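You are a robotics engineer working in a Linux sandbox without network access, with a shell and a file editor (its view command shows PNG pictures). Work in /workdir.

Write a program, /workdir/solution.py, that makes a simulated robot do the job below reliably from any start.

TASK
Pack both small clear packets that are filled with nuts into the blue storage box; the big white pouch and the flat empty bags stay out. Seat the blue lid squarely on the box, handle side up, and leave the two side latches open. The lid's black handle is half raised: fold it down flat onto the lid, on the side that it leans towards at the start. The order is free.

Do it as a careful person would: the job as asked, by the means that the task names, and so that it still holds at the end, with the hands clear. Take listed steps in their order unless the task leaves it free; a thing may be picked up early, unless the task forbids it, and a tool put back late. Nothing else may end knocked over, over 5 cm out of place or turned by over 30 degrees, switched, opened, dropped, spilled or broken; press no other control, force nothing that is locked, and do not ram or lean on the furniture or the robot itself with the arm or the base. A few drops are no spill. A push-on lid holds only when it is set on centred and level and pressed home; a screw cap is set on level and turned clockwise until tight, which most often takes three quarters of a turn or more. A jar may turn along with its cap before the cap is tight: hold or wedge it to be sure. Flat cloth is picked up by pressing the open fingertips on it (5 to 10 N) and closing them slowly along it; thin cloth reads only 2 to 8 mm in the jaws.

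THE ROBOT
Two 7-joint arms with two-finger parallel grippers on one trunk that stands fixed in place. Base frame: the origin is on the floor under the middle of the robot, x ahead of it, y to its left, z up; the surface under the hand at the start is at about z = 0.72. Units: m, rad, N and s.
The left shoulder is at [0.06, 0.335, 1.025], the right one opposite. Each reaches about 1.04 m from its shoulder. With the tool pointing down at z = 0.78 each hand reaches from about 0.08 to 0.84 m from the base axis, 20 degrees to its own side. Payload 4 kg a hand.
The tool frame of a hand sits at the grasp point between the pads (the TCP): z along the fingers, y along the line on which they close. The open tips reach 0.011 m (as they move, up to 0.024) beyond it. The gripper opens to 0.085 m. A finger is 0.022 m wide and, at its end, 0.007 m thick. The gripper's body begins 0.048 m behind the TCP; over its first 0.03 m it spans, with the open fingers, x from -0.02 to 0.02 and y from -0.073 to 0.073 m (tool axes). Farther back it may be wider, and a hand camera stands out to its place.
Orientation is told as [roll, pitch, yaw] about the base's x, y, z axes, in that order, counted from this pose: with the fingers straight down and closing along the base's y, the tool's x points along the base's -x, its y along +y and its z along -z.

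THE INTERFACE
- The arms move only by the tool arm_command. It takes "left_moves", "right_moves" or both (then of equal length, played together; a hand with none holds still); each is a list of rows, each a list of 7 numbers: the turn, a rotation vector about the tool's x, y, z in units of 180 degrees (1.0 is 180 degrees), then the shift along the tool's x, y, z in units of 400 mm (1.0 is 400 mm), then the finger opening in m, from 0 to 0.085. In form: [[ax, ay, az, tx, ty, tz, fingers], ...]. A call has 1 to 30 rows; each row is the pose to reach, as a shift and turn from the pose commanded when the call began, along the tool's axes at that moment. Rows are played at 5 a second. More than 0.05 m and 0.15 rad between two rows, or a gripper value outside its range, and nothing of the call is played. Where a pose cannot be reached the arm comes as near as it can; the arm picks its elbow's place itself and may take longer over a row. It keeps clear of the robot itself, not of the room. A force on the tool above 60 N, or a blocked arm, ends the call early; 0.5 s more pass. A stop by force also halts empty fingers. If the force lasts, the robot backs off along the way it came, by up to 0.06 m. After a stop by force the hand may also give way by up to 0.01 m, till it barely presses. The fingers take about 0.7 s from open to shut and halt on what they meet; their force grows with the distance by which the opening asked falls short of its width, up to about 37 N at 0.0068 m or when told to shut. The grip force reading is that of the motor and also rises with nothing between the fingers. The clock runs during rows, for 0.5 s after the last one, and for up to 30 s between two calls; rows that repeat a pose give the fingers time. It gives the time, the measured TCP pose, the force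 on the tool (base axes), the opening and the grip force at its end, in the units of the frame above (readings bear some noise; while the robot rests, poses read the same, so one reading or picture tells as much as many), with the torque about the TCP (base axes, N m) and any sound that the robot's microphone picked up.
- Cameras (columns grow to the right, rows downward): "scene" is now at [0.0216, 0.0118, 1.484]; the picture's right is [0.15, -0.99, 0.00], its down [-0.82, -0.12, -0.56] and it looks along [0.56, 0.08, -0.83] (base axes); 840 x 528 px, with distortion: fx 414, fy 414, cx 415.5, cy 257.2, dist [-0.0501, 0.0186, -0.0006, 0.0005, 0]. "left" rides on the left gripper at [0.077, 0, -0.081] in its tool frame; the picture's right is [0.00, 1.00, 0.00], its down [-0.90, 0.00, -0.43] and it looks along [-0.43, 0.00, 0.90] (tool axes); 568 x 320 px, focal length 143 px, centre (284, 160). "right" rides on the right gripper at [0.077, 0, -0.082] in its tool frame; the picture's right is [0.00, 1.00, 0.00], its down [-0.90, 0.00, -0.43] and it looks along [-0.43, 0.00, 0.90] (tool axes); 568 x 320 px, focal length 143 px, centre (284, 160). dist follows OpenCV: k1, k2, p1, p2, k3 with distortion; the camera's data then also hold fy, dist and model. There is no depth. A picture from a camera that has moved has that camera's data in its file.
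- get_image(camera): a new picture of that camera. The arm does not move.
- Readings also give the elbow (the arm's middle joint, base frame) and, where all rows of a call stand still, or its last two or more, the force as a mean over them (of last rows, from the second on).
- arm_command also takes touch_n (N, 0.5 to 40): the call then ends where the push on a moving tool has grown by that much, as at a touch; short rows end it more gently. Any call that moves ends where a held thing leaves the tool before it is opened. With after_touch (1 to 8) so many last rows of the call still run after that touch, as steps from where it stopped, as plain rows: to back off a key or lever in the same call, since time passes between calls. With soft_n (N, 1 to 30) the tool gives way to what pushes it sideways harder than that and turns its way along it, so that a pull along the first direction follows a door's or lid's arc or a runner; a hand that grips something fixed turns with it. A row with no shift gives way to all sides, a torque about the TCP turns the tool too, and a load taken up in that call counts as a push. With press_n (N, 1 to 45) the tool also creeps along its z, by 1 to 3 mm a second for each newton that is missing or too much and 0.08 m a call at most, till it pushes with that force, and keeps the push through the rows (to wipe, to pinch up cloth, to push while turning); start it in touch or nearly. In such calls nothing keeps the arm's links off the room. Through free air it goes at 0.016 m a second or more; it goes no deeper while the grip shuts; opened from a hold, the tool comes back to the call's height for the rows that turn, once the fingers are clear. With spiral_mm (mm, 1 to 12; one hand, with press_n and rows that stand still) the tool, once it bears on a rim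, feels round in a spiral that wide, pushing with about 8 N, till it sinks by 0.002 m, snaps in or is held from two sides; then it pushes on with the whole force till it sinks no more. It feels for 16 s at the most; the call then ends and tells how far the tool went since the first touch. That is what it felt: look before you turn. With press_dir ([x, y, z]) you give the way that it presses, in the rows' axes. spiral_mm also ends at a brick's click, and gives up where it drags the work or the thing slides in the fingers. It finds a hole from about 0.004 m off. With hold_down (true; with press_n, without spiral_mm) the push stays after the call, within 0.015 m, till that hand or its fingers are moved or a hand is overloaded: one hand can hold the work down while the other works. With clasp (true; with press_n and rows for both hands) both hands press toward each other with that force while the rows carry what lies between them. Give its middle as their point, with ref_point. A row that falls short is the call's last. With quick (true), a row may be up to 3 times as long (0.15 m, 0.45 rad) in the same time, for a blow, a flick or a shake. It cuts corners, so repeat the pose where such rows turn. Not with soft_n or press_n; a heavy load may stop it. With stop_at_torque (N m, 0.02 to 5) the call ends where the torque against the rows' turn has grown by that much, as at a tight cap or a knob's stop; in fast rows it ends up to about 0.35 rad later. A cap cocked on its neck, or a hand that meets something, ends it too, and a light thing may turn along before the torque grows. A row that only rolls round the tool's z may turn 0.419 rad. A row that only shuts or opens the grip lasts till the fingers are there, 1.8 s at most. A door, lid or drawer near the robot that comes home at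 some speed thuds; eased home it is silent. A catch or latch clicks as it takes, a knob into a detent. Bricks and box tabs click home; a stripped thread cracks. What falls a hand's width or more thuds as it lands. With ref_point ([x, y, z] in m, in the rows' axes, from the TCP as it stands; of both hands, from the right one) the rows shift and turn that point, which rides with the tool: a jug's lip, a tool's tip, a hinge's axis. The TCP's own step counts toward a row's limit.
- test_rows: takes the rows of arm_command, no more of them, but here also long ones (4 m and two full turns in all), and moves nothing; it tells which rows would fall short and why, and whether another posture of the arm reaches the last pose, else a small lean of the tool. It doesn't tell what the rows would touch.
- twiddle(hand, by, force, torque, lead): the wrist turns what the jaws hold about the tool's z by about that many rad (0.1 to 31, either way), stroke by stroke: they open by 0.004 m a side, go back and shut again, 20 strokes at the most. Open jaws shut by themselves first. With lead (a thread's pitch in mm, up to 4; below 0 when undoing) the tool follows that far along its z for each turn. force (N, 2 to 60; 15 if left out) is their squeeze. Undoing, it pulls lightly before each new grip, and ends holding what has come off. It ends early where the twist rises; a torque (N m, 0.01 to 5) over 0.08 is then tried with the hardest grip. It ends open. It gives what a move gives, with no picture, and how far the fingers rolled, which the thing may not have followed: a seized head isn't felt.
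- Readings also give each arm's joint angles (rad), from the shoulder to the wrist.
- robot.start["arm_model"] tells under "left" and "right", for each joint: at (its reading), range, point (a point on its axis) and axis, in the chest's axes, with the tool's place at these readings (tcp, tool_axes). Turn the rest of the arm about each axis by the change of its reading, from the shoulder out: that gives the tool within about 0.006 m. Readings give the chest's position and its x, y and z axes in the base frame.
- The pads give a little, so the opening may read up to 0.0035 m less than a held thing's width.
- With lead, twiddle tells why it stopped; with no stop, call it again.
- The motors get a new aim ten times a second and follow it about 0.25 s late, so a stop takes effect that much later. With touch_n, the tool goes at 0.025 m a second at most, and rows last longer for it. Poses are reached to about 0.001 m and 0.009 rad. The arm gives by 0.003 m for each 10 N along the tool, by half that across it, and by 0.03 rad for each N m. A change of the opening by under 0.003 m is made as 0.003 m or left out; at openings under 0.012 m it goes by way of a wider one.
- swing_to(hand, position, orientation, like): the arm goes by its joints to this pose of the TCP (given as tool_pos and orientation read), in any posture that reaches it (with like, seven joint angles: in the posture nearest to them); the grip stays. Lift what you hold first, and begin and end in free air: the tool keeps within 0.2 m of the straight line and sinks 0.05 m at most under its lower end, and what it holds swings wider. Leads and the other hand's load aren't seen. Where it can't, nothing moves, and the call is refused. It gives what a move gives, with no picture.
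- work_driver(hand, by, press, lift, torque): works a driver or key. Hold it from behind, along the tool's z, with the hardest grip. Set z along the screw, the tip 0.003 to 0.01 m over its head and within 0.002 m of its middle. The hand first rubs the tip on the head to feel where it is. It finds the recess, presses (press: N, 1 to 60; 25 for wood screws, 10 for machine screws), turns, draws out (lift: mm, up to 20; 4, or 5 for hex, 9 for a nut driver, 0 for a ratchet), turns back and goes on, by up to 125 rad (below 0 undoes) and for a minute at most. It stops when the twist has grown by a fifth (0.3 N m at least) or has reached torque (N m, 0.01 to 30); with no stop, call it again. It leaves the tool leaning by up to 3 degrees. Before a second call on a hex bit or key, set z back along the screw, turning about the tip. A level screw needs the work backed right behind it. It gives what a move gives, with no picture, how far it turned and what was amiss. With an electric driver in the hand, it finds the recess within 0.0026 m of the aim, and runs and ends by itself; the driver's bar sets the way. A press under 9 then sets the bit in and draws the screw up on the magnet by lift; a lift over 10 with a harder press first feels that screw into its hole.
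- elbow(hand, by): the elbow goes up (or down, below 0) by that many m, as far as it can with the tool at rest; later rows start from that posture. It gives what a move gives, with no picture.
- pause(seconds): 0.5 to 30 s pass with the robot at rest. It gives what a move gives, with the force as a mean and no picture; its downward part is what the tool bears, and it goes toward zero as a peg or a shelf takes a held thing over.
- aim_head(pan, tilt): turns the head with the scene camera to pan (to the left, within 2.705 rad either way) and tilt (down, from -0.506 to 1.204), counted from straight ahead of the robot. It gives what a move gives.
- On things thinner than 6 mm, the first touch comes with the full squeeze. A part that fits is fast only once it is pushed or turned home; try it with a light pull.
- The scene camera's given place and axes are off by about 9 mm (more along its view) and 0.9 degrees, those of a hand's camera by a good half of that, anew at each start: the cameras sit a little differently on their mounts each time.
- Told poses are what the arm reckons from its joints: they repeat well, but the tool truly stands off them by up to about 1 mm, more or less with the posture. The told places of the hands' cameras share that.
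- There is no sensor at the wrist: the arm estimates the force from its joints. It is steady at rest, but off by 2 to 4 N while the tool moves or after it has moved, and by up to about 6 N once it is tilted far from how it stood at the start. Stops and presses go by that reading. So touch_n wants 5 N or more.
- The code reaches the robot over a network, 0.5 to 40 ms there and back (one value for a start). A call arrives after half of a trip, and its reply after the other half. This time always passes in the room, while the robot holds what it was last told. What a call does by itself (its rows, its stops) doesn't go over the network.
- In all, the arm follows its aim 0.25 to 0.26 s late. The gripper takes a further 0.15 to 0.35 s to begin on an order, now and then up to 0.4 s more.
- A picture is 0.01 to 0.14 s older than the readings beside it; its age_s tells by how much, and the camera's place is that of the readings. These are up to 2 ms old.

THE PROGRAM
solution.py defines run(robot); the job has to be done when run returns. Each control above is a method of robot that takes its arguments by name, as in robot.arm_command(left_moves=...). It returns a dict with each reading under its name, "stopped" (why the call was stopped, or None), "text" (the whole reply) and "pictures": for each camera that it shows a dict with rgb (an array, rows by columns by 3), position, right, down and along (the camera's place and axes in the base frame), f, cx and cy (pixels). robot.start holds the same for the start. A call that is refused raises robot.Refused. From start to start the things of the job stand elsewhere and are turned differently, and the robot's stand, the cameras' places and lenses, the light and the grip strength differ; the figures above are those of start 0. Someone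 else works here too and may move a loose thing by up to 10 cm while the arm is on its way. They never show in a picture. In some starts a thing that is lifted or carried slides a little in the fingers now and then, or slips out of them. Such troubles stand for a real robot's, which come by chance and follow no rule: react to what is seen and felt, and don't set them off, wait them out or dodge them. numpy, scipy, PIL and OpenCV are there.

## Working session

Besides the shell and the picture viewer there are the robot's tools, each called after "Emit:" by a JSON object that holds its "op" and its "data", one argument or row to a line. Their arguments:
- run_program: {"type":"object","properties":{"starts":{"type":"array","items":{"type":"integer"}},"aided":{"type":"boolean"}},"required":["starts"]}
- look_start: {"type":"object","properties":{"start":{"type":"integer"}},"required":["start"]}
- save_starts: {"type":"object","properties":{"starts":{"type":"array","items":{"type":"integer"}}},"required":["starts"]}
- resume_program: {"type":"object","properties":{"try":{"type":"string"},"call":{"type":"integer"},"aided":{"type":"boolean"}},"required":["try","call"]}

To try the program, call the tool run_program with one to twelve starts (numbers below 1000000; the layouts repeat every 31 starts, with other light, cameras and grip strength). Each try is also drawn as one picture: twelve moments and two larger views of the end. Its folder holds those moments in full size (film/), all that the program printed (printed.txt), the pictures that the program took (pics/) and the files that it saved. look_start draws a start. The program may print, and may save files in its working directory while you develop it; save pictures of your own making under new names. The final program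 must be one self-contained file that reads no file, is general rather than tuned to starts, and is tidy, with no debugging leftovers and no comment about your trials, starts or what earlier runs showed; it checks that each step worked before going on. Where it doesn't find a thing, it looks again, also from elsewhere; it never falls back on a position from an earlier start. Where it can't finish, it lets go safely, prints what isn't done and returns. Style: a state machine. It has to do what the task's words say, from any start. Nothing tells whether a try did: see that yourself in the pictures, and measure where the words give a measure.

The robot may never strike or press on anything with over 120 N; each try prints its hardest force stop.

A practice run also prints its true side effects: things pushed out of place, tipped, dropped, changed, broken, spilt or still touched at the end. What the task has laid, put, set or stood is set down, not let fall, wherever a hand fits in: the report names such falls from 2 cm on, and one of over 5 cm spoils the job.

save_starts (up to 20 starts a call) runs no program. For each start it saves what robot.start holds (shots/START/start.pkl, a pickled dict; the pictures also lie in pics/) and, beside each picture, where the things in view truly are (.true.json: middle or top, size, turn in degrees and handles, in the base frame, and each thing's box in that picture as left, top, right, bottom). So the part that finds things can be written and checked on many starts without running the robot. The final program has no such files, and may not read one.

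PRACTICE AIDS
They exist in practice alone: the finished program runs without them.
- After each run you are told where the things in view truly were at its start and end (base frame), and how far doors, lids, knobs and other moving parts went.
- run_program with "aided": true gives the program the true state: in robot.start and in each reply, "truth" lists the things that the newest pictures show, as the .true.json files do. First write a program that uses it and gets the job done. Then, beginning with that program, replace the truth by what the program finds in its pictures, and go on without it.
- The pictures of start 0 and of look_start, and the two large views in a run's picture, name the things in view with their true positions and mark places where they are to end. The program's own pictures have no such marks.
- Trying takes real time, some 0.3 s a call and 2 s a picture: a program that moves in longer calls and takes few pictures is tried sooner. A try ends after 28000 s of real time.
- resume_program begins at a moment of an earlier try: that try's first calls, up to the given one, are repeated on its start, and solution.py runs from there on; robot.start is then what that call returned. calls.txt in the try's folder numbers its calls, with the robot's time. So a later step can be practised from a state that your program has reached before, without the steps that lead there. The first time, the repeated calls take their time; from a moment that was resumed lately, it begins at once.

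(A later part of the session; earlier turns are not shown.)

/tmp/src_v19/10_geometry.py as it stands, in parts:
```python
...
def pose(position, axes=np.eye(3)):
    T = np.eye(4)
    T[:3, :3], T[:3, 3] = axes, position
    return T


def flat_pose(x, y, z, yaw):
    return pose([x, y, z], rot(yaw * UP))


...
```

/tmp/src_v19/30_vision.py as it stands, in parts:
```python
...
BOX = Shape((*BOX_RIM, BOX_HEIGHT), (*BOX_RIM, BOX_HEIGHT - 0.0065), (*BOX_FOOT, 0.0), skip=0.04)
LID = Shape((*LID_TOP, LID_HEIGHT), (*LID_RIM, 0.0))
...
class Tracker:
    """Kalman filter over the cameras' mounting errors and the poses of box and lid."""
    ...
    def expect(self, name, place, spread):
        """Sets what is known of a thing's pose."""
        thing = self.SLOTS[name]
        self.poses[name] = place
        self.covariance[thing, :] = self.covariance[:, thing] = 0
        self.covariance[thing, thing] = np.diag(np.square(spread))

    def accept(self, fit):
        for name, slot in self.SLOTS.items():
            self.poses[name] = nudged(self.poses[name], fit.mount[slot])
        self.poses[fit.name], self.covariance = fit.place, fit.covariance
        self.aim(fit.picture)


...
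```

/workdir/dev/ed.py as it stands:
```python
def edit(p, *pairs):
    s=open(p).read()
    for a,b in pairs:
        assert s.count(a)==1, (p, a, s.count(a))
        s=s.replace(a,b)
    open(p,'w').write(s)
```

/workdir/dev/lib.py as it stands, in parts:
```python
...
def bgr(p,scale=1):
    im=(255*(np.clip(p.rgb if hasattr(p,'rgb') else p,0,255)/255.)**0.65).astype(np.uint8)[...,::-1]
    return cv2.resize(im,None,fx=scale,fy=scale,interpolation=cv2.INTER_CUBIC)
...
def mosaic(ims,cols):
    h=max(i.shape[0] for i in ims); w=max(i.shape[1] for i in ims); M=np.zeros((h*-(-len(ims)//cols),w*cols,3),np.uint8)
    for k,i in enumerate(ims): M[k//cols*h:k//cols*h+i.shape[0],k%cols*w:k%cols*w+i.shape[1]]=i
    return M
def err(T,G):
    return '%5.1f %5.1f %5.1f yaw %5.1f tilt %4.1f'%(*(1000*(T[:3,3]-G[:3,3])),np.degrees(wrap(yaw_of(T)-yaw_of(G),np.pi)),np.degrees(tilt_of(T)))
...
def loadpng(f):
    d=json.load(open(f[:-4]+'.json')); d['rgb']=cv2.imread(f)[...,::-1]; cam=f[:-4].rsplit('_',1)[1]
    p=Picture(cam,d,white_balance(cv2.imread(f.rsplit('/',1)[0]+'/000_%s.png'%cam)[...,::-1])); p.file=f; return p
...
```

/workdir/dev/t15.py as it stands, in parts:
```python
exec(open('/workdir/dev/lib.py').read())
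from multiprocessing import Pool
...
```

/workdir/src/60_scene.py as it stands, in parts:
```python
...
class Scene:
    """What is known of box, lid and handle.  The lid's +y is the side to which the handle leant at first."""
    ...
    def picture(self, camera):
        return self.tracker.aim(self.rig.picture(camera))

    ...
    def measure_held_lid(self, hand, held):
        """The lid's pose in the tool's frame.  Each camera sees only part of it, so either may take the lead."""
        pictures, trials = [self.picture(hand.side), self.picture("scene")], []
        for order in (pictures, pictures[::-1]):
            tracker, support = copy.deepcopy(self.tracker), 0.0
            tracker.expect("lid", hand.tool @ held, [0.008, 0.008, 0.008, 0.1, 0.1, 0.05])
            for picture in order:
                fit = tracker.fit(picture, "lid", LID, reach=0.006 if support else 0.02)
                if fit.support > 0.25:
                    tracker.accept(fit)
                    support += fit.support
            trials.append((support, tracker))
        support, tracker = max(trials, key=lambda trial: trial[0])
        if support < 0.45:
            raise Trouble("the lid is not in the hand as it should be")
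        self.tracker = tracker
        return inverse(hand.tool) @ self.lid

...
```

```bash
cd /workdir; cat runs/021_start20/log.txt | cut -c1-220
```

```text
#1 t=1 SURVEY handle None/54.8 [[0.601, 0.089, 0.75], [0.276, 0.237, 0.73]]
   #4 scene lid sup 1.00 (0.892 -0.241 0.7194 y123.9 t0.4) err -7.2 1.1 -0.6 y-0.1
   #4 scene box sup 1.00 (0.842 0.065 0.7199 y1.5 t0.0) err 2.4 0.6 -0.1 y-0.5
   #4 find_packets [('(0.274 0.236 0.7400 y0.0 t0.0)', 0.98), ('(0.610 0.092 0.7400 y0.0 t0.0)', 0.84), ('(0.746 0.442 0.7400 y150.0 t0.0)', 0.35)]
#4 t=11 MEASURE_BOX handle 55/54.8 [[0.601, 0.089, 0.75], [0.276, 0.237, 0.73]]
   #6 left box sup 0.94 (0.839 0.062 0.7199 y1.7 t0.1) err -1.1 -2.3 -0.1 y-0.3
   #8 left box sup 0.88 (0.841 0.064 0.7199 y1.6 t0.1) err 0.6 -0.3 -0.1 y-0.4
#8 t=24 SURVEY handle 55/54.8 [[0.601, 0.089, 0.75], [0.276, 0.237, 0.73]]
   #10 scene lid sup 1.00 (0.898 -0.243 0.7196 y123.9 t0.2) err -0.9 -0.5 -0.4 y-0.1
   #10 scene box sup 1.00 (0.841 0.064 0.7199 y1.6 t0.1) err 0.6 -0.3 -0.1 y-0.4
   #10 find_packets [('(0.272 0.234 0.7400 y0.0 t0.0)', 0.98), ('(0.608 0.090 0.7400 y0.0 t0.0)', 0.84), ('(0.744 0.440 0.7400 y150.0 t0.0)', 0.35)]
#10 t=29 PICK_PACKET handle 55/54.8 [[0.601, 0.089, 0.75], [0.276, 0.237, 0.73]]
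   #10 find_tub ('(0.598 0.090 0.7200 y90.0 t0.0)', 0.67)
   #12 find_packets [('(0.590 0.088 0.7450 y0.0 t0.0)', 0.73)]
   #15 left (0.585 0.088 0.7381 y179.8 t0.1) F=[-0.2  1.2  0.8] w=0.0763 g=0.5 stop=in row 15 (left hand): TOUCH; the commanded pose now lies on the row's line, as far along as the tool got
   #17 left (0.583 0.089 0.7506 y-179.7 t0.2) F=[ 0.1 -0.4  0.5] w=0.0043 g=24.6 stop=
   #18 left (0.583 0.090 0.7906 y-179.7 t0.2) F=[-0.2  0.3 -0.5] w=0.0043 g=24.6 stop=
   #19 left (0.583 0.088 0.9498 y-179.7 t0.1) F=[ 0.2  0.  -0.7] w=0.0043 g=24.1 stop=
   release fall 0.004 (0.840 0.064 0.7570 y-4.2 t20.0) held [-0.006  0.     0.017]
#19 t=54 PACK_PACKET handle 55/54.8 [[0.599, 0.085, 0.938], [0.276, 0.237, 0.73]]
   #20 left (0.783 0.093 0.9457 y-34.2 t17.7) F=[-1.   0.2 -1.6] w=0.0043 g=24.0 stop=
   #21 left box sup 0.82 (0.841 0.064 0.7199 y1.6 t0.1) err 0.6 -0.3 -0.1 y-0.4
   #22 left (0.823 0.070 0.9218 y-4.2 t19.9) F=[-0.8  1.4  0.3] w=0.0043 g=24.0 stop=
   #23 left (0.838 0.064 0.7742 y-4.3 t19.9) F=[ 0.   0.4 -0.8] w=0.0043 g=24.2 stop=
   #24 left (0.840 0.064 0.7581 y-4.3 t19.9) F=[0.  1.5 1.8] w=0.0043 g=24.3 stop=
#27 t=76 CHECK_BOX handle 55/54.8 [[0.832, 0.066, 0.737], [0.276, 0.237, 0.73]]
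   #29 left box sup 0.96 (0.841 0.064 0.7199 y1.6 t0.1) err 0.6 -0.3 -0.1 y-0.4
   #29 nuts_in_box 0.073
#29 t=78 SURVEY handle 55/54.8 [[0.832, 0.066, 0.737], [0.276, 0.237, 0.73]]
   #31 scene lid sup 1.00 (0.898 -0.243 0.7197 y123.9 t0.1) err -0.6 -0.8 -0.3 y-0.1
   #31 scene box sup 1.00 (0.841 0.064 0.7199 y1.6 t0.1) err 0.6 -0.3 -0.1 y-0.4
   #31 find_packets [('(0.272 0.234 0.7400 y0.0 t0.0)', 0.98), ('(0.746 0.440 0.7400 y150.0 t0.0)', 0.34)]
#31 t=83 PICK_PACKET handle 56/54.8 [[0.832, 0.066, 0.737], [0.276, 0.237, 0.73]]
   #31 find_tub ('(0.420 0.474 0.7200 y90.0 t0.0)', 0.42)
   #32 JOINTS left [ 0.37  0.32  0.    2.39 -0.07  0.51 -0.3 ] elbow [0.19 0.29 1.42] (0.280 0.233 0.8300 y-0.0 t5.0) []
   #33 find_packets [('(0.278 0.236 0.7300 y0.0 t0.0)', 0.8)]
   #35 JOINTS left [ 0.35  0.41  0.    2.4  -0.08  0.41 -0.28] elbow [0.22 0.28 1.41] (0.286 0.236 0.8053 y-0.0 t5.0) []
   #36 left (0.285 0.236 0.7353 y0.1 t5.1) F=[-0.9  0.7  2.3] w=0.0763 g=0.1 stop=in row 15 (left hand): TOUCH; the commanded pose now lies on the row's line, as far along as the tool got
   #36 JOINTS left [ 0.34  0.66 -0.03  2.44 -0.09  0.12 -0.26] elbow [0.31 0.25 1.36] (0.285 0.236 0.7353 y0.1 t5.1) []
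   #37 JOINTS left [ 0.34  0.61 -0.02  2.44 -0.09  0.18 -0.27] elbow [0.29 0.25 1.37] (0.287 0.235 0.7475 y0.1 t5.1) []
   #38 left (0.286 0.235 0.7480 y0.0 t5.1) F=[-1.   1.1  0.5] w=0.0043 g=20.8 stop=
   #38 JOINTS left [ 0.35  0.61 -0.02  2.44 -0.09  0.18 -0.27] elbow [0.29 0.25 1.37] (0.286 0.235 0.7480 y0.0 t5.1) []
   #39 left (0.286 0.236 0.7873 y0.0 t5.0) F=[ 0.1 -0.6 -0.1] w=0.0043 g=20.4 stop=
   #39 JOINTS left [ 0.36  0.47  0.    2.41 -0.08  0.34 -0.28] elbow [0.24 0.27 1.4 ] (0.286 0.236 0.7873 y0.0 t5.0) []
   #40 left (0.286 0.236 0.9505 y0.0 t5.0) F=[-0.9 -0.3 -0.2] w=0.0043 g=20.2 stop=
   release fall 0.008 (0.831 0.054 0.7746 y-34.2 t20.0) held [-0.0065  0.      0.0185]
#40 t=107 PACK_PACKET handle 56/54.8 [[0.832, 0.066, 0.737], [0.277, 0.233, 0.932]]
   #41 left (0.783 0.091 0.9454 y-34.1 t17.7) F=[-0.4  1.   0.3] w=0.0043 g=20.6 stop=
   #42 left box sup 0.83 (0.841 0.064 0.7199 y1.6 t0.1) err 0.6 -0.3 -0.1 y-0.4
   #43 left (0.818 0.057 0.9202 y-34.2 t19.9) F=[-1.2 -0.5 -0.3] w=0.0043 g=20.3 stop=
   #44 left (0.830 0.054 0.7741 y-34.1 t19.9) F=[-1.  -0.7  2.2] w=0.0043 g=20.4 stop=
#47 t=124 CHECK_BOX handle 56/54.8 [[0.836, 0.078, 0.735], [0.846, 0.047, 0.744]]
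   #49 left box sup 0.96 (0.841 0.064 0.7199 y1.6 t0.1) err 0.6 -0.3 -0.1 y-0.4
   #49 nuts_in_box 0.092
#49 t=127 SURVEY handle 56/54.8 [[0.836, 0.078, 0.735], [0.846, 0.047, 0.744]]
   #51 scene lid sup 1.00 (0.898 -0.243 0.7198 y123.9 t0.2) err -0.5 -1.1 -0.2 y-0.1
   #51 scene box sup 1.00 (0.841 0.064 0.7199 y1.6 t0.2) err 0.6 -0.3 -0.1 y-0.4
   #51 find_packets [('(0.770 0.436 0.7400 y150.0 t0.0)', 0.34)]
#51 t=132 PICK_LID handle 55/54.8 [[0.836, 0.078, 0.735], [0.846, 0.047, 0.744]]
   plan right cost 0.70 grip (0.879 -0.255 0.7717 y-59.6 t20.1) to (0.420 -0.040 0.7200 y-178.4 t0.0)
   #53 right lid sup 0.95 (0.898 -0.243 0.7202 y124.0 t0.2) err -1.2 -0.6 0.2 y-0.0
   #55 right lid sup 0.98 (0.897 -0.242 0.7204 y124.0 t0.2) err -1.9 -0.3 0.4 y-0.0
   plan right cost 0.70 grip (0.878 -0.254 0.7726 y-59.5 t20.0) to (0.420 -0.040 0.7200 y-178.4 t0.0)
   #57 right lid sup 0.80 (0.897 -0.242 0.7204 y124.0 t0.2) err -2.0 -0.4 0.4 y-0.0
   #59 right (0.878 -0.254 0.7726 y-59.8 t19.8) F=[-1.3 -0.4  0.2] w=0.0299 g=0.1 stop=
   #60 right (0.878 -0.254 0.7748 y-59.9 t19.9) F=[-1.4 -0.1  2.8] w=0.0096 g=40.8 stop=
   #61 right (0.878 -0.254 0.8024 y-59.7 t19.7) F=[-1.   0.  -0.8] w=0.0096 g=40.9 stop=
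   #62 right (0.850 -0.258 0.9549 y-59.8 t19.7) F=[-0.5 -0.3 -0.4] w=0.0096 g=40.3 stop=
   #64 right lid sup 0.37 (0.864 -0.248 0.9001 y124.8 t2.3) err -23.5 35.7 0.1 y-0.2
   #64 scene lid sup 0.35 (0.861 -0.247 0.8984 y124.9 t0.5) err -26.4 36.6 -1.6 y-0.1
   #64 scene lid sup 0.35 (0.864 -0.250 0.8973 y124.6 t0.8) err -22.8 33.5 -2.7 y-0.4
   #64 right lid sup 0.37 (0.861 -0.248 0.8984 y124.9 t0.4) err -26.3 36.4 -1.6 y-0.1
#64 t=157 REST_LID handle 56/66.9 [[0.836, 0.078, 0.735], [0.846, 0.047, 0.744]]
   #65 right (0.422 -0.055 0.9536 y-3.0 t19.9) F=[-0.8  0.4  0.3] w=0.0096 g=40.7 stop=
   #67 right lid sup 0.34 (0.422 -0.041 0.8973 y-177.5 t0.7) err -43.2 -2.9 -1.7 y0.5
   #67 scene lid sup 0.30 (0.422 -0.040 0.8983 y-177.6 t1.8) err -42.5 -1.7 -0.7 y0.4
   #67 scene lid sup 0.38 (0.440 -0.039 0.9063 y-178.4 t10.2) err -24.8 -1.4 7.3 y-0.4
   #67 right lid sup 0.38 (0.460 -0.039 0.8983 y-177.5 t1.1) err -4.7 -1.3 -0.7 y0.5
   #68 right (0.382 -0.056 0.8364 y-4.1 t19.7) F=[-0.5 -0.2 -0.1] w=0.0096 g=41.1 stop=
   #69 right (0.382 -0.054 0.7784 y-4.2 t19.7) F=[-1.  -0.9  1.4] w=0.0096 g=40.3 stop=in row 13 (right hand): TOUCH; the commanded pose now lies on the row's line, as far along as the tool got
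   #69 JOINTS right [ 0.56  0.6  -0.1   2.26  0.53 -0.06 -1.22] elbow [ 0.26 -0.21  1.37] (0.382 -0.054 0.7784 y-4.2 t19.7) []
   #70 JOINTS right [ 0.56  0.6  -0.11  2.26  0.54 -0.06 -1.21] elbow [ 0.27 -0.21  1.37] (0.382 -0.054 0.7783 y-3.7 t19.7) []
   #71 JOINTS right [ 0.38  0.47 -0.32  2.28  0.53  0.09 -1.19] elbow [ 0.24 -0.27  1.4 ] (0.372 -0.068 0.8253 y-3.7 t19.7) []
#71 t=171 SURVEY handle 56/71.3 [[0.836, 0.078, 0.735], [0.846, 0.047, 0.744]]
   #73 scene lid sup 1.00 (0.425 -0.042 0.7262 y179.4 t1.1) err -2.4 0.4 2.2 y0.4
   #73 scene box sup 1.00 (0.841 0.064 0.7197 y1.6 t0.2) err 0.6 -0.4 -0.3 y-0.4
   #73 find_packets [('(0.744 0.440 0.7400 y150.0 t0.0)', 0.34)]
#73 t=176 PICK_LID handle 72/71.3 [[0.836, 0.078, 0.735], [0.846, 0.047, 0.744]]
   plan left cost 0.53 grip (0.420 -0.052 0.7824 y5.1 t30.9) to (0.841 0.064 0.8327 y-178.4 t0.2)
   #75 left lid sup 0.91 (0.428 -0.043 0.7241 y179.5 t1.5) err 1.0 -0.9 0.1 y0.5
   #77 left lid sup 0.96 (0.428 -0.043 0.7242 y179.5 t1.5) err 1.2 -0.7 0.2 y0.5
   plan left cost 0.53 grip (0.424 -0.054 0.7803 y5.4 t31.4) to (0.841 0.063 0.8323 y-178.3 t0.2)
   #78 JOINTS left [ 1.46  0.63  0.57  2.12  0.49  0.05 -1.57] elbow [0.09 0.08 1.36] (0.394 -0.043 0.8318 y5.4 t31.3) []
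   #79 left lid sup 0.75 (0.428 -0.042 0.7247 y179.5 t1.5) err 1.4 -0.5 0.7 y0.5
   #80 JOINTS left [ 1.42  0.7   0.57  2.1   0.48 -0.02 -1.57] elbow [0.11 0.06 1.35] (0.407 -0.048 0.8105 y5.7 t31.4) []
   #81 left (0.425 -0.053 0.7802 y5.7 t31.4) F=[-0.5  0.2  0. ] w=0.0296 g=0.0 stop=
   #81 JOINTS left [ 1.38  0.79  0.55  2.06  0.47 -0.08 -1.57] elbow [0.12 0.04 1.32] (0.425 -0.053 0.7802 y5.7 t31.4) []
   #82 left (0.425 -0.054 0.7802 y5.6 t31.4) F=[-0.5 -0.1  0. ] w=0.0093 g=40.5 stop=
   #82 JOINTS left [ 1.38  0.79  0.55  2.06  0.47 -0.08 -1.57] elbow [0.12 0.04 1.32] (0.425 -0.054 0.7802 y5.6 t31.4) []
   #83 left (0.424 -0.054 0.8105 y5.7 t31.4) F=[-0.8  1.2 -1.8] w=0.0093 g=40.8 stop=
   #83 JOINTS left [ 1.36  0.7   0.52  2.05  0.48  0.01 -1.54] elbow [0.12 0.06 1.34] (0.424 -0.054 0.8105 y5.7 t31.4) []
   #84 left (0.424 -0.054 0.9560 y5.2 t31.4) F=[-0.6  0.6 -2.3] w=0.0093 g=41.0 stop=
   #86 left lid sup 0.61 (0.428 -0.044 0.8987 y179.8 t1.8) err 2.0 -1.1 -1.3 y-0.2
   #86 scene lid sup 0.75 (0.427 -0.044 0.8985 y179.8 t1.9) err 1.4 -0.9 -1.5 y-0.2
   #86 scene lid sup 0.75 (0.425 -0.044 0.8995 y179.7 t1.8) err -1.3 -0.7 -0.5 y-0.3
   #86 left lid sup 0.62 (0.427 -0.044 0.8985 y179.7 t2.0) err 1.4 -0.9 -1.5 y-0.3
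#86 t=202 SEAT_LID handle 71/69.7 []
   #87 left (0.840 0.054 0.9586 y6.9 t29.7) F=[-0.3  0.3 -1.7] w=0.0093 g=40.6 stop=
   #89 left lid sup 0.58 (0.841 0.065 0.9018 y-178.0 t0.2) err 1.3 -0.5 -0.2 y0.0
   #89 scene lid sup 0.63 (0.841 0.065 0.9016 y-178.0 t0.2) err 1.2 -0.4 -0.4 y-0.0
   #89 scene lid sup 0.68 (0.840 0.065 0.9000 y-178.2 t0.4) err 0.4 -0.4 -2.0 y-0.2
   #89 left lid sup 0.60 (0.841 0.065 0.9013 y-178.0 t0.4) err 1.0 -0.3 -0.7 y-0.0
   #90 left (0.840 0.053 0.9071 y6.2 t28.7) F=[-0.2  0.5 -2.1] w=0.0093 g=40.3 stop=
   #92 left lid sup 0.52 (0.841 0.063 0.8502 y-178.4 t0.8) err 0.9 -0.5 -0.8 y0.6
   #92 scene lid sup 0.59 (0.841 0.064 0.8501 y-178.4 t0.7) err 0.8 -0.3 -0.9 y0.6
   #92 scene lid sup 0.58 (0.840 0.064 0.8506 y-178.7 t1.0) err -0.1 -0.2 -0.4 y0.3
   #92 left lid sup 0.50 (0.841 0.064 0.8504 y-178.6 t0.9) err 1.0 0.0 -0.6 y0.4
   #93 left (0.840 0.052 0.8893 y6.5 t29.5) F=[-0.9  0.6 -0.4] w=0.0093 g=41.0 stop=
   #95 left lid sup 0.53 (0.841 0.063 0.8328 y-178.5 t0.2) err 0.8 -0.1 -0.2 y0.5
   #95 scene lid sup 0.59 (0.841 0.063 0.8328 y-178.5 t0.2) err 0.8 -0.1 -0.2 y0.5
   #95 scene lid sup 0.59 (0.840 0.063 0.8331 y-178.6 t0.3) err 0.3 -0.1 0.1 y0.4
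   #95 left lid sup 0.53 (0.841 0.063 0.8328 y-178.5 t0.2) err 0.8 -0.1 -0.2 y0.5
#97 t=214 CHECK_LID handle 71/69.8 []
   #99 left lid sup 0.80 (0.841 0.063 0.8328 y-178.5 t0.2) err -0.2 -0.2 -0.2 y0.5
   #101 left lid sup 0.81 (0.841 0.063 0.8329 y-178.6 t0.2) err -0.1 -0.2 -0.1 y0.4
#101 t=222 LEAN_HANDLE handle 70/69.8 []
   #104 left (0.838 0.050 0.8890 y1.2 t34.5) F=[-0.2  1.2  1.5] w=0.0299 g=0.0 stop=
   #105 left (0.838 0.050 0.8889 y1.3 t34.5) F=[-0.7  0.5  1. ] w=0.0093 g=41.0 stop=
   #106 left (0.839 0.039 0.8871 y1.3 t35.3) F=[-0.3  2.7  4.7] w=0.0093 g=40.5 stop=
#108 t=234 CHECK_LID handle 70/63.1 []
   #110 left lid sup 0.76 (0.841 0.055 0.8328 y-177.8 t0.3) err 0.8 0.1 -0.2 y0.2
   #112 left lid sup 0.80 (0.841 0.055 0.8329 y-177.9 t0.2) err 0.9 0.2 -0.1 y0.1
#112 t=242 FOLD_HANDLE handle 63/63.1 []
   #113 left (0.778 0.062 0.9561 y10.2 t17.4) F=[-1.   0.8 -1. ] w=0.0000 g=33.1 stop=
   #114 left (0.838 0.041 0.9311 y-21.7 t24.8) F=[-0.3  0.6  0. ] w=0.0000 g=33.5 stop=
   #115 left (0.839 0.019 0.8798 y-22.3 t25.4) F=[-1.   0.9  2.5] w=0.0000 g=32.6 stop=
   #116 left (0.839 0.020 0.9164 y-22.3 t25.3) F=[-0.9 -0.7 -0.2] w=0.0000 g=33.0 stop=
#116 t=252 CHECK_LID handle 63/-0.0 []
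   #118 left lid sup 0.79 (0.841 0.056 0.8327 y-177.8 t0.2) err 0.0 -0.0 -0.3 y0.2
   #120 left lid sup 0.85 (0.841 0.056 0.8329 y-177.9 t0.2) err 0.0 0.0 -0.1 y0.1
   #122 left lid sup 0.79 (0.841 0.056 0.8329 y-177.9 t0.2) err -0.0 0.1 -0.1 y0.1
```

View /workdir/runs/021_start20/film.png

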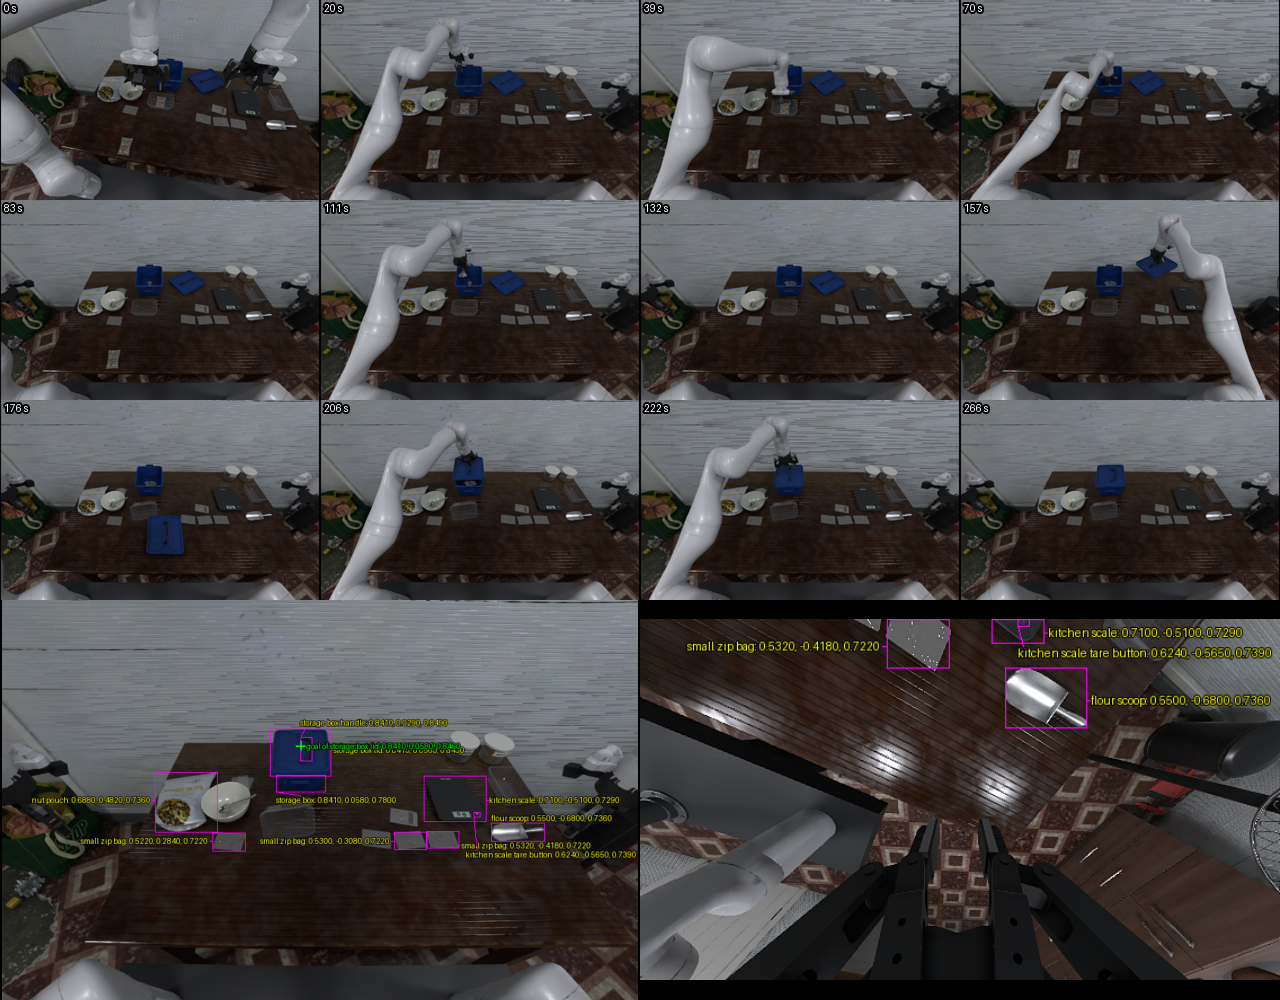

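```bash
cd /workdir; grep -v JOINTS runs/021_start29/log.txt | cut -c1-200 | sed -n '/PICK_LID/,$p' | grep -v "lid sup" | tail -60
```

```text
#53 t=136 PICK_LID handle 55/54.8 [[0.753, 0.173, 0.734], [0.756, 0.154, 0.752]]
   plan right cost 0.55 grip (0.755 -0.093 0.7720 y-2.3 t20.1) to (0.415 0.005 0.7200 y90.0 t0.0)
   plan right cost 0.55 grip (0.753 -0.092 0.7726 y-2.6 t20.2) to (0.415 0.005 0.7200 y89.8 t0.0)
   #61 right (0.753 -0.091 0.7724 y-2.6 t20.1) F=[-0.7 -0.1  1.8] w=0.0305 g=0.0 stop=
   #62 right (0.753 -0.091 0.7725 y-2.7 t20.1) F=[-1.   0.   1.8] w=0.0092 g=35.4 stop=
   #63 right (0.744 -0.131 0.8022 y-2.6 t20.2) F=[-0.7 -0.9 -0.2] w=0.0092 g=36.0 stop=
   #64 right (0.744 -0.131 0.9519 y-2.6 t20.2) F=[-1.  -1.  -1.5] w=0.0092 g=35.7 stop=
#66 t=161 REST_LID handle 55/54.8 [[0.753, 0.173, 0.734], [0.756, 0.154, 0.752]]
   #67 right (0.396 0.004 0.9531 y86.9 t20.1) F=[ 0.8 -1.2 -0.1] w=0.0092 g=36.1 stop=
   #70 right (0.396 0.004 0.8324 y87.0 t19.7) F=[-0.1 -1.  -0.3] w=0.0092 g=36.1 stop=
   #71 right (0.395 0.004 0.7753 y87.0 t19.7) F=[-0.8 -1.1  1.9] w=0.0092 g=35.9 stop=in row 13 (right hand): TOUCH; the commanded pose now lies on the row's line, as far along as the tool got
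#73 t=174 SURVEY handle 55/61.6 [[0.753, 0.173, 0.734], [0.756, 0.154, 0.752]]
   #75 scene box sup 0.94 (0.752 0.138 0.7200 y89.8 t0.1) err 1.1 -0.7 0.0 y-0.2
   #75 find_packets [('(0.770 0.486 0.7400 y150.0 t0.0)', 0.38)]
#75 t=180 PICK_LID handle 61/61.6 [[0.753, 0.173, 0.734], [0.756, 0.154, 0.752]]
   plan left cost 0.18 grip (0.390 0.007 0.7777 y-90.8 t9.3) to (0.752 0.138 0.8330 y89.8 t0.1)
   plan left cost 0.18 grip (0.392 0.006 0.7754 y-90.9 t9.6) to (0.752 0.138 0.8331 y89.9 t0.1)
   #83 left (0.392 0.006 0.7754 y-90.9 t9.4) F=[-1.3 -1.3  3.7] w=0.0300 g=0.0 stop=
   #84 left (0.393 0.006 0.7754 y-90.9 t9.4) F=[-1.1 -1.2  3.7] w=0.0092 g=36.1 stop=
   #85 left (0.392 0.007 0.8055 y-90.8 t9.4) F=[-2.9 -0.7 -0.1] w=0.0092 g=35.6 stop=
   #86 left (0.392 0.006 0.8764 y-90.9 t9.6) F=[-1.2 -1.3  0. ] w=0.0000 g=29.3 stop=in row 4 (left hand): the held thing left the tool; the commanded pose is now the measured one
PICK_LID: the left hand did not arrive: stopped in row 4 (left hand): the held thing left the tool; the commanded pose is now the measured one
#86 t=204 RECOVER handle 61/75.7 [[0.753, 0.173, 0.734], [0.756, 0.154, 0.752]]
#86 t=204 SURVEY handle 61/75.7 [[0.753, 0.173, 0.734], [0.756, 0.154, 0.752]]
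   #87 left (0.379 0.581 1.0096 y-28.0 t0.2) F=[-1.1 -1.4  3.3] w=0.0000 g=29.1 stop=
   #88 scene box sup 0.94 (0.752 0.138 0.7200 y89.9 t0.1) err 0.9 -0.8 0.0 y-0.1
   #88 find_packets [('(0.770 0.486 0.7400 y150.0 t0.0)', 0.38)]
#88 t=209 PICK_LID handle 75/75.7 [[0.753, 0.173, 0.734], [0.756, 0.154, 0.752]]
   plan left cost 0.19 grip (0.370 0.004 0.7795 y-92.7 t9.2) to (0.752 0.138 0.8330 y89.9 t0.1)
   plan left cost 0.19 grip (0.370 0.004 0.7788 y-92.8 t9.6) to (0.752 0.138 0.8331 y89.9 t0.1)
   #96 left (0.371 0.004 0.7781 y-93.1 t9.2) F=[ 0.1 -0.8  3.3] w=0.0305 g=0.2 stop=
   #97 left (0.371 0.004 0.7782 y-93.0 t9.2) F=[ 0.3 -0.7  3.3] w=0.0092 g=35.9 stop=
   #98 left (0.371 0.004 0.8083 y-93.1 t9.2) F=[-0.8 -0.6 -0.1] w=0.0092 g=35.7 stop=
   #99 left (0.371 0.004 0.9573 y-93.1 t9.2) F=[-0.2 -1.6 -0.3] w=0.0092 g=35.9 stop=
#101 t=234 SEAT_LID handle 75/77.6 [[0.753, 0.173, 0.734], [0.756, 0.154, 0.752]]
   #102 left (0.742 0.140 0.9585 y-90.4 t9.8) F=[-0.3 -2.1  0.4] w=0.0092 g=36.2 stop=
   #105 left (0.743 0.139 0.9090 y-90.4 t8.5) F=[-0.1 -1.6  0.1] w=0.0092 g=35.7 stop=
   #108 left (0.743 0.138 0.8911 y-90.4 t8.6) F=[-2.3 -2.1  3.8] w=0.0092 g=35.8 stop=
#112 t=246 CHECK_LID handle 75/77.8 []
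#116 t=252 LEAN_HANDLE handle 79/77.8 []
   #119 left (0.744 0.138 0.8915 y-90.7 t9.8) F=[-1.  -0.1  2.4] w=0.0300 g=0.1 stop=
   #120 left (0.744 0.138 0.8905 y-91.2 t9.7) F=[ 0.3 -0.7  2. ] w=0.0092 g=35.7 stop=
   #121 left (0.729 0.138 0.8889 y-90.8 t10.4) F=[ 2.9 -0.9  9.6] w=0.0092 g=36.0 stop=
#123 t=266 CHECK_LID handle 79/70.5 []
#127 t=272 LEAN_HANDLE handle 71/70.5 []
   #130 left (0.730 0.138 0.8898 y-89.9 t4.9) F=[-1.1 -1.9  0.5] w=0.0297 g=0.0 stop=
   #131 left (0.730 0.137 0.8901 y-89.9 t4.9) F=[-0.5 -1.6  0.8] w=0.0092 g=36.1 stop=
   #132 left (0.719 0.139 0.8861 y-90.0 t5.4) F=[ 0.7 -0.7  4.1] w=0.0092 g=35.7 stop=
#134 t=285 CHECK_LID handle 71/58.9 []
#138 t=291 FOLD_HANDLE handle 59/58.9 []
   #139 left (0.704 0.134 0.9679 y12.9 t2.5) F=[-0.6 -0.2  1. ] w=0.0000 g=21.9 stop=
   #140 left (0.719 0.139 0.9297 y-16.9 t0.2) F=[-1.5 -0.5  0.1] w=0.0000 g=22.0 stop=
   #141 left (0.702 0.139 0.8778 y-16.9 t0.2) F=[ 1.3 -0.9  5.3] w=0.0000 g=26.0 stop=
   #142 left (0.702 0.139 0.9153 y-16.9 t0.2) F=[ 0.1 -2.3  0. ] w=0.0000 g=22.1 stop=
#142 t=300 CHECK_LID handle 59/-0.0 []
```

```bash
cd /workdir; grep -v JOINTS runs/021_start10/log.txt | cut -c1-200 | grep -v " sup " | sed -n '1,75p'
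```

```text
#1 t=1 SURVEY handle None/54.8 [[0.651, 0.139, 0.75], [0.371, 0.158, 0.73]]
   #4 find_packets [('(0.348 0.160 0.7400 y52.5 t0.0)', 0.97), ('(0.642 0.144 0.7400 y0.0 t0.0)', 0.86), ('(0.798 0.484 0.7400 y172.5 t0.0)', 0.36)]
#4 t=12 MEASURE_BOX handle 59/54.8 [[0.651, 0.139, 0.75], [0.371, 0.158, 0.73]]
#8 t=24 SURVEY handle 59/54.8 [[0.651, 0.139, 0.75], [0.371, 0.158, 0.73]]
   #10 find_packets [('(0.362 0.158 0.7400 y52.5 t0.0)', 0.98), ('(0.656 0.142 0.7400 y0.0 t0.0)', 0.85), ('(0.816 0.486 0.7400 y150.0 t0.0)', 0.37)]
#10 t=29 PICK_PACKET handle 57/54.8 [[0.651, 0.139, 0.75], [0.371, 0.158, 0.73]]
   #10 find_tub ('(0.648 0.140 0.7200 y90.0 t0.0)', 0.7)
   #12 find_packets [('(0.650 0.138 0.7450 y0.0 t0.0)', 0.83)]
   #16 left (0.643 0.137 0.7397 y-179.9 t10.3) F=[ 0.9 -0.8  2.8] w=0.0763 g=1.1 stop=in row 15 (left hand): TOUCH; the commanded pose now lies on the row's line, as far along as the tool got
   #18 left (0.639 0.139 0.7526 y179.6 t9.6) F=[ 0.2 -0.7  0.5] w=0.0050 g=16.4 stop=
   #19 left (0.639 0.139 0.7924 y179.6 t9.5) F=[-0.2 -1.3 -1.6] w=0.0050 g=15.8 stop=
   #20 left (0.638 0.139 0.9501 y179.6 t9.5) F=[ 0.  -0.1 -0.4] w=0.0050 g=16.4 stop=
   release fall 0.000 (0.786 0.149 0.7555 y0.1 t5.0) held [-0.0068  0.      0.02  ]
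#20 t=60 PACK_PACKET handle 57/54.8 [[0.65, 0.138, 0.934], [0.371, 0.158, 0.73]]
   #21 left (0.755 0.159 0.9524 y-29.4 t10.4) F=[-1.1 -1.2 -0.9] w=0.0050 g=15.9 stop=
   #23 left (0.765 0.154 0.9199 y0.2 t4.8) F=[ 0.  -0.2  0.1] w=0.0050 g=15.4 stop=
   #24 left (0.783 0.150 0.7743 y0.2 t4.7) F=[-0.4 -0.5  0.2] w=0.0050 g=15.8 stop=
   #25 left (0.786 0.148 0.7579 y0.2 t5.3) F=[-0.1 -0.9  3.8] w=0.0050 g=15.7 stop=
#28 t=81 CHECK_BOX handle 57/54.8 [[0.778, 0.147, 0.738], [0.371, 0.158, 0.73]]
   #30 nuts_in_box 0.018
#30 t=82 SURVEY handle 57/54.8 [[0.778, 0.147, 0.738], [0.371, 0.158, 0.73]]
   #32 find_packets [('(0.362 0.160 0.7400 y52.5 t0.0)', 0.98), ('(0.816 0.480 0.7400 y172.5 t0.0)', 0.35)]
#32 t=87 PICK_PACKET handle 57/54.8 [[0.778, 0.147, 0.738], [0.371, 0.158, 0.73]]
   #32 find_tub ('(0.576 0.010 0.7200 y90.0 t0.0)', 0.54)
   #34 find_packets [('(0.370 0.158 0.7300 y52.5 t0.0)', 0.96)]
   #37 left (0.367 0.153 0.7343 y-127.5 t0.1) F=[-0.4  0.5  2.8] w=0.0760 g=0.0 stop=in row 15 (left hand): TOUCH; the commanded pose now lies on the row's line, as far along as the tool got
   #39 left (0.366 0.153 0.7468 y-127.5 t0.1) F=[-0.1 -0.3 -0.7] w=0.0000 g=18.2 stop=
   #40 left (0.366 0.154 0.7871 y-127.5 t0.1) F=[-1.1 -1.3 -1.1] w=0.0000 g=17.8 stop=
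   #41 left (0.365 0.154 0.9499 y-127.5 t0.1) F=[-0.2 -0.8 -1.2] w=0.0000 g=18.0 stop=
PICK_PACKET: the packet did not come along
#41 t=108 RECOVER handle 57/54.8 [[0.778, 0.147, 0.738], [0.332, 0.08, 0.73]]
   #42 left (0.365 0.154 0.9497 y-127.5 t0.1) F=[-0.2 -0.9 -1.1] w=0.0000 g=17.5 stop=
#42 t=109 SURVEY handle 57/54.8 [[0.778, 0.147, 0.738], [0.332, 0.08, 0.73]]
   #43 left (0.380 0.580 1.0097 y-27.5 t0.3) F=[-0.7 -1.9  0.1] w=0.0000 g=17.8 stop=
   #44 find_packets [('(0.324 0.082 0.7400 y52.5 t0.0)', 0.97), ('(0.816 0.486 0.7400 y150.0 t0.0)', 0.35)]
#44 t=112 PICK_PACKET handle 58/54.8 [[0.778, 0.147, 0.738], [0.332, 0.08, 0.73]]
   #44 find_tub ('(0.560 -0.012 0.7200 y90.0 t0.0)', 0.44)
   #46 find_packets [('(0.332 0.080 0.7300 y52.5 t0.0)', 0.92)]
   #49 left (0.329 0.075 0.7358 y-127.5 t0.0) F=[-0.1 -0.1  4.5] w=0.0716 g=8.0 stop=in row 15 (left hand): TOUCH; the commanded pose now lies on the row's line, as far along as the tool got
   #50 left (0.328 0.075 0.7463 y-127.5 t0.1) F=[ 0.  -1.2 -0.1] w=0.0760 g=0.1 stop=in row 2 (left hand): the held thing left the tool; the commanded pose is now the measured one
   #52 left (0.328 0.075 0.7491 y-127.5 t0.0) F=[-0.4 -0.4  1.5] w=0.0058 g=9.2 stop=
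   #53 left (0.328 0.076 0.7890 y-127.5 t0.0) F=[ 0.3 -0.2 -1.9] w=0.0050 g=9.0 stop=
   #54 left (0.328 0.075 0.9498 y-127.5 t0.0) F=[0.4 0.5 0.1] w=0.0058 g=9.2 stop=
   release fall 0.000 (0.804 0.138 0.7648 y-14.9 t10.0) held [-0.006 -0.     0.017]
#54 t=138 PACK_PACKET handle 58/54.8 [[0.778, 0.147, 0.738], [0.332, 0.078, 0.929]]
   #55 left (0.755 0.159 0.9520 y-29.5 t9.8) F=[-1.3  0.   0.6] w=0.0058 g=8.7 stop=
   #57 left (0.791 0.141 0.9204 y-15.0 t10.3) F=[ 0.7 -1.2 -0.7] w=0.0058 g=8.9 stop=
   #58 left (0.802 0.137 0.7753 y-14.9 t9.8) F=[-0.5 -0.2  3.1] w=0.0058 g=8.8 stop=
   #59 left (0.803 0.137 0.7652 y-14.9 t9.8) F=[ 0.5 -1.1  3.1] w=0.0058 g=9.0 stop=
#62 t=157 CHECK_BOX handle 58/54.8 [[0.783, 0.153, 0.734], [0.814, 0.14, 0.745]]
   #64 nuts_in_box 0.075
#64 t=158 SURVEY handle 58/54.8 [[0.783, 0.153, 0.734], [0.814, 0.14, 0.745]]
   #66 find_packets [('(0.816 0.484 0.7400 y150.0 t0.0)', 0.35)]
#66 t=163 PICK_LID handle 58/54.8 [[0.783, 0.153, 0.734], [0.814, 0.14, 0.745]]
   plan right cost 0.99 grip (0.981 -0.164 0.7717 y16.2 t45.1) to (0.420 -0.035 0.7200 y89.7 t0.0)
   plan right cost 0.98 grip (0.978 -0.164 0.7729 y16.3 t45.0) to (0.420 -0.035 0.7200 y89.8 t0.0)
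   #74 right (0.978 -0.164 0.7723 y16.2 t45.0) F=[-1.  -0.2  1.3] w=0.0295 g=0.1 stop=
   #75 right (0.978 -0.164 0.7725 y16.1 t45.0) F=[-1.1  0.   1.3] w=0.0097 g=23.3 stop=
   #76 right (0.979 -0.164 0.8025 y16.2 t45.0) F=[-2.1  0.3  0.9] w=0.0097 g=24.2 stop=
   #77 right (0.972 -0.165 0.9501 y16.2 t44.9) F=[-1.4  2.1  1.6] w=0.0097 g=23.7 stop=
#79 t=189 REST_LID handle 54/59.3 [[0.783, 0.153, 0.734], [0.814, 0.14, 0.745]]
   #80 right (0.401 -0.032 0.9528 y-98.3 t42.6) F=[0.1 2.4 2.2] w=0.0097 g=23.1 stop=
   #83 right (0.402 -0.028 0.8351 y-101.6 t41.6) F=[0.6 0.9 1.2] w=0.0097 g=23.6 stop=
   #84 right (0.401 -0.029 0.7755 y-102.3 t41.8) F=[-1.2  1.3  5.5] w=0.0097 g=23.7 stop=
#86 t=204 SURVEY handle 54/60.3 [[0.783, 0.153, 0.734], [0.814, 0.14, 0.745]]
   #88 find_packets [('(0.818 0.480 0.7400 y172.5 t0.0)', 0.35)]
#88 t=210 PICK_LID handle 59/60.3 [[0.783, 0.153, 0.734], [0.814, 0.14, 0.745]]
   plan left cost 0.33 grip (0.397 -0.034 0.7774 y-91.6 t14.2) to (0.801 0.139 0.8323 y89.7 t0.0)
   plan left cost 0.33 grip (0.402 -0.036 0.7743 y-91.5 t14.6) to (0.801 0.138 0.8321 y89.8 t0.0)
   #96 left (0.403 -0.036 0.7745 y-91.6 t14.8) F=[-0.8 -1.5  2.1] w=0.0299 g=0.1 stop=
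   #97 left (0.403 -0.036 0.7748 y-91.6 t14.8) F=[-0.5 -1.6  2.3] w=0.0094 g=23.9 stop=
   #98 left (0.402 -0.036 0.8047 y-91.6 t14.8) F=[ 0.  -1.1 -3.1] w=0.0094 g=23.7 stop=
   #99 left (0.402 -0.036 0.9089 y-91.6 t14.9) F=[-0.9 -1.2 -1.1] w=0.0000 g=18.7 stop=in row 6 (left hand): the held thing left the tool; the commanded pose is now the measured one
PICK_LID: the left hand did not arrive: stopped in row 6 (left hand): the held thing left the tool; the commanded pose is now the measured one
#99 t=236 RECOVER handle 61/58.7 [[0.814, 0.14, 0.745]]
```

```bash
cd /workdir; ls runs/021_start20/pics | tr '\n' ' '; cat runs/021_start20/pics/*_right.json | tail -1 | cut -c1-600; sed -n 60,70p runs/021_start20/calls.txt | cut -c1-200
```

```text
000_left.json 000_left.png 000_right.json 000_right.png 000_scene.json 000_scene.png 006_scene.json 006_scene.png 009_left.json 009_left.png 011_left.json 011_left.png 014_scene.json 014_scene.png 017_left.json 017_left.png 029_left.json 029_left.png 039_left.json 039_left.png 042_scene.json 042_scene.png 045_left.json 045_left.png 057_left.json 057_left.png 066_left.json 066_left.png 068_scene.json 068_scene.png 071_right.json 071_right.png 073_right.json 073_right.png 076_right.json 076_right.png 083_right.json 083_right.png 084_scene.json 084_scene.png 086_right.json 086_right.png 087_scene.json 087_scene.png 094_scene.json 094_scene.png 096_left.json 096_left.png 099_left.json 099_left.png 101_left.json 101_left.png 108_left.json 108_left.png 109_scene.json 109_scene.png 111_left.json 111_left.png 112_scene.json 112_scene.png 114_left.json 114_left.png 115_scene.json 115_scene.png 117_left.json 117_left.png 118_scene.json 118_scene.png 122_left.json 122_left.png 125_left.json 125_left.png 135_left.json 135_left.png 137_left.json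 137_left.png 144_left.json 144_left.png 147_left.json 147_left.png 149_left.json 149_left.png {"position": [0.3282, -0.2153, 1.2361], "right": [0.0001, 1.0, 0.0001], "down": [0.9024, -0.0001, 0.4309], "along": [0.4309, 0.0001, -0.9024], "f": 142.6, "cx": 284.0, "cy": 160.0, "age_s": 0.085}{"position": [0.8325, -0.2047, 0.97], "right": [0.937, -0.0829, 0.3393], "down": [-0.2058, -0.9159, 0.3446], "along": [0.2823, -0.3927, -0.8753], "f": 142.6, "cx": 284.0, "cy": 160.0, "age_s": 0.086}{"position": [0.8783, -0.2673, 0.9872], "right": [-0.3638, -0.9208, -0.1411], "down": [-0.9249, 0.3391, 0.1717], "along": [-0.1101, 0.193, -0.975], "f": 142.6, "cx": 284.0, "cy": 160.0, "age_s": 0.093}{"po
60 152.3 s arm_command
61 154.2 s arm_command
62 156.8 s arm_command
63 156.8 s get_image
64 156.8 s get_image
65 161.8 s arm_command
66 161.8 s get_image
67 161.8 s get_image
68 164.2 s arm_command
69 167.6 s arm_command
70 168.9 s arm_command
```

```bash
cd /workdir; cat > /tmp/e2.py <<'EOF'
import sys; sys.path.insert(0,'/workdir/dev')
from ed import edit
edit('src/60_scene.py',
('''        """The lid's pose in the tool's frame.  Each camera sees only part of it, so either may take the lead."""
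        pictures, trials = [self.picture(hand.side), self.picture("scene")], []
        for order in (pictures, pictures[::-1]):
            tracker, support = copy.deepcopy(self.tracker), 0.0
            tracker.expect("lid", hand.tool @ held, [0.008, 0.008, 0.008, 0.1, 0.1, 0.05])
''','''        """The lid's pose in the tool's frame; it may have slid along its handle.
        Each camera sees only part of it, so either may take the lead."""
        pictures, trials = [self.picture(hand.side), self.picture("scene")], []
        for slide, order in itertools.product((0.0, -0.022, 0.022, -0.044, 0.044), (pictures, pictures[::-1])):
            tracker, support = copy.deepcopy(self.tracker), 0.0
            tracker.expect("lid", hand.tool @ held @ pose([slide, 0, 0]), [0.008, 0.008, 0.008, 0.1, 0.1, 0.05])
'''),
("""            trials.append((support, tracker))
""","""            trials.append((support - 0.05 * bool(slide), tracker))
"""))
EOF
python /tmp/e2.py
cat > dev/t21.py <<'EOF'
exec(open('/workdir/dev/lib.py').read())
d='/workdir/runs/021_start20/pics/'
tr=Tracker()
def acc(f,name,T,shape):
    p=loadpng(d+f); fit=tr.fit(p,name,shape,T,Scene.STANDING[name],reach=0.02); tr.accept(fit); print(f,name,round(fit.support,2),err(fit.place,T))
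box=flat_pose(0.840,0.064,0.72,np.radians(2)); lid=flat_pose(0.899,-0.242,0.72,np.radians(124))
acc('009_left.png','box',box,BOX); acc('011_left.png','box',box,BOX); acc('068_scene.png','box',box,BOX); acc('068_scene.png','lid',lid,LID)
acc('071_right.png','lid',lid,LID); acc('073_right.png','lid',lid,LID)
for pics,guess,true in ((('083_right.png','084_scene.png'),flat_pose(0.869,-0.246,0.9027,np.radians(124)),flat_pose(0.8875,-0.2837,0.9,np.radians(125))),
                   (('086_right.png','087_scene.png'),flat_pose(0.42,-0.04,0.9,np.radians(-178.4)),flat_pose(0.465,-0.038,0.899,np.radians(-178)))):
    P=[loadpng(d+f) for f in pics]
    for slide,order in itertools.product((0.0,-0.022,0.022,-0.044,0.044),(P,P[::-1])):
        t=copy.deepcopy(tr); t.expect('lid',guess@pose([slide,0,0]),[0.008,0.008,0.008,0.1,0.1,0.05]); sup=[]; t0=time.time()
        for p in order:
            fit=t.fit(p,'lid',LID,reach=0.006 if sup else 0.02)
            if fit.support>0.25: t.accept(fit); sup.append(fit.support)
        print(slide,order[0].camera,np.round(sup,2),round(sum(sup),2),err(t.poses['lid'],true),'%.2fs'%(time.time()-t0))
ims=[bgr(loadpng(d+f)) for f in ('083_right.png','084_scene.png','086_right.png','087_scene.png')]
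cv2.imwrite('/tmp/m.png',mosaic(ims,2))
EOF
python dev/t21.py
```

```text
009_left.png box 0.94  -1.8  -3.2   0.0 yaw  -0.1 tilt  0.0
011_left.png box 0.88   3.1   0.3   0.3 yaw  -0.6 tilt  0.0
068_scene.png box 1.0   5.3   1.0  -0.1 yaw  -0.4 tilt  0.0
068_scene.png lid 1.0   2.9  -0.2  -0.0 yaw  -0.1 tilt  0.2
071_right.png lid 0.95  -2.6   2.7   0.1 yaw   0.1 tilt  0.2
073_right.png lid 0.98   0.5  -0.7   0.4 yaw   0.1 tilt  0.1
0.0 right [0.37 0.35] 0.72 -23.7  34.5  -1.0 yaw  -0.0 tilt  0.6 0.02s
0.0 scene [0.56] 0.56 -18.2  28.3   8.6 yaw  -1.3 tilt  3.2 0.01s
-0.022 right [0.42 0.86] 1.28  -0.7   1.9  -1.7 yaw  -0.1 tilt  0.1 0.02s
-0.022 scene [0.86 0.41] 1.27  -3.2   4.6  -1.7 yaw   0.1 tilt  0.4 0.01s
0.022 right [0.35 0.34] 0.7 -26.5  38.7  -1.7 yaw  -0.1 tilt  0.3 0.02s
0.022 scene [0.32 0.27] 0.59 -37.2  53.2  -1.6 yaw  -0.2 tilt  0.5 0.01s
-0.044 right [0.42 0.3 ] 0.72   5.6   0.6   3.2 yaw  -0.1 tilt  6.1 0.02s
-0.044 scene [0.86 0.45] 1.3   0.9  -1.5  -1.8 yaw   0.0 tilt  0.3 0.01s
0.044 right [0.3] 0.3 -45.7  73.3  -0.2 yaw  -0.3 tilt  0.5 0.02s
0.044 scene [0.3] 0.3 -45.7  73.3  -0.2 yaw  -0.3 tilt  0.5 0.01s
0.0 right [0.29 0.29] 0.58 -41.8  -1.2  -0.6 yaw   0.4 tilt  1.6 0.02s
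0.0 scene [0.4  0.35] 0.75 -18.8   0.8   1.2 yaw   0.3 tilt  2.6 0.01s
-0.022 right [0.45 0.69] 1.13  -3.2  -0.5  -1.2 yaw   0.2 tilt  0.4 0.02s
-0.022 scene [0.69 0.38] 1.07  -2.5   0.0  -0.5 yaw   0.3 tilt  0.7 0.02s
0.022 right [0.28 0.27] 0.55 -66.0  -2.2  -0.8 yaw   0.5 tilt  1.7 0.02s
0.022 scene [0.27 0.3 ] 0.57 -62.3  -1.9  -0.6 yaw   0.4 tilt  1.5 0.02s
-0.044 right [0.42 0.7 ] 1.12   1.5   0.5  -0.2 yaw   0.1 tilt  1.5 0.02s
-0.044 scene [0.69 0.4 ] 1.09   0.6  -0.1  -0.5 yaw   0.2 tilt  0.8 0.02s
0.044 right [] 0 -89.0  -3.2   1.0 yaw  -0.4 tilt  0.0 0.02s
0.044 scene [] 0 -89.0  -3.2   1.0 yaw  -0.4 tilt  0.0 0.02s
```

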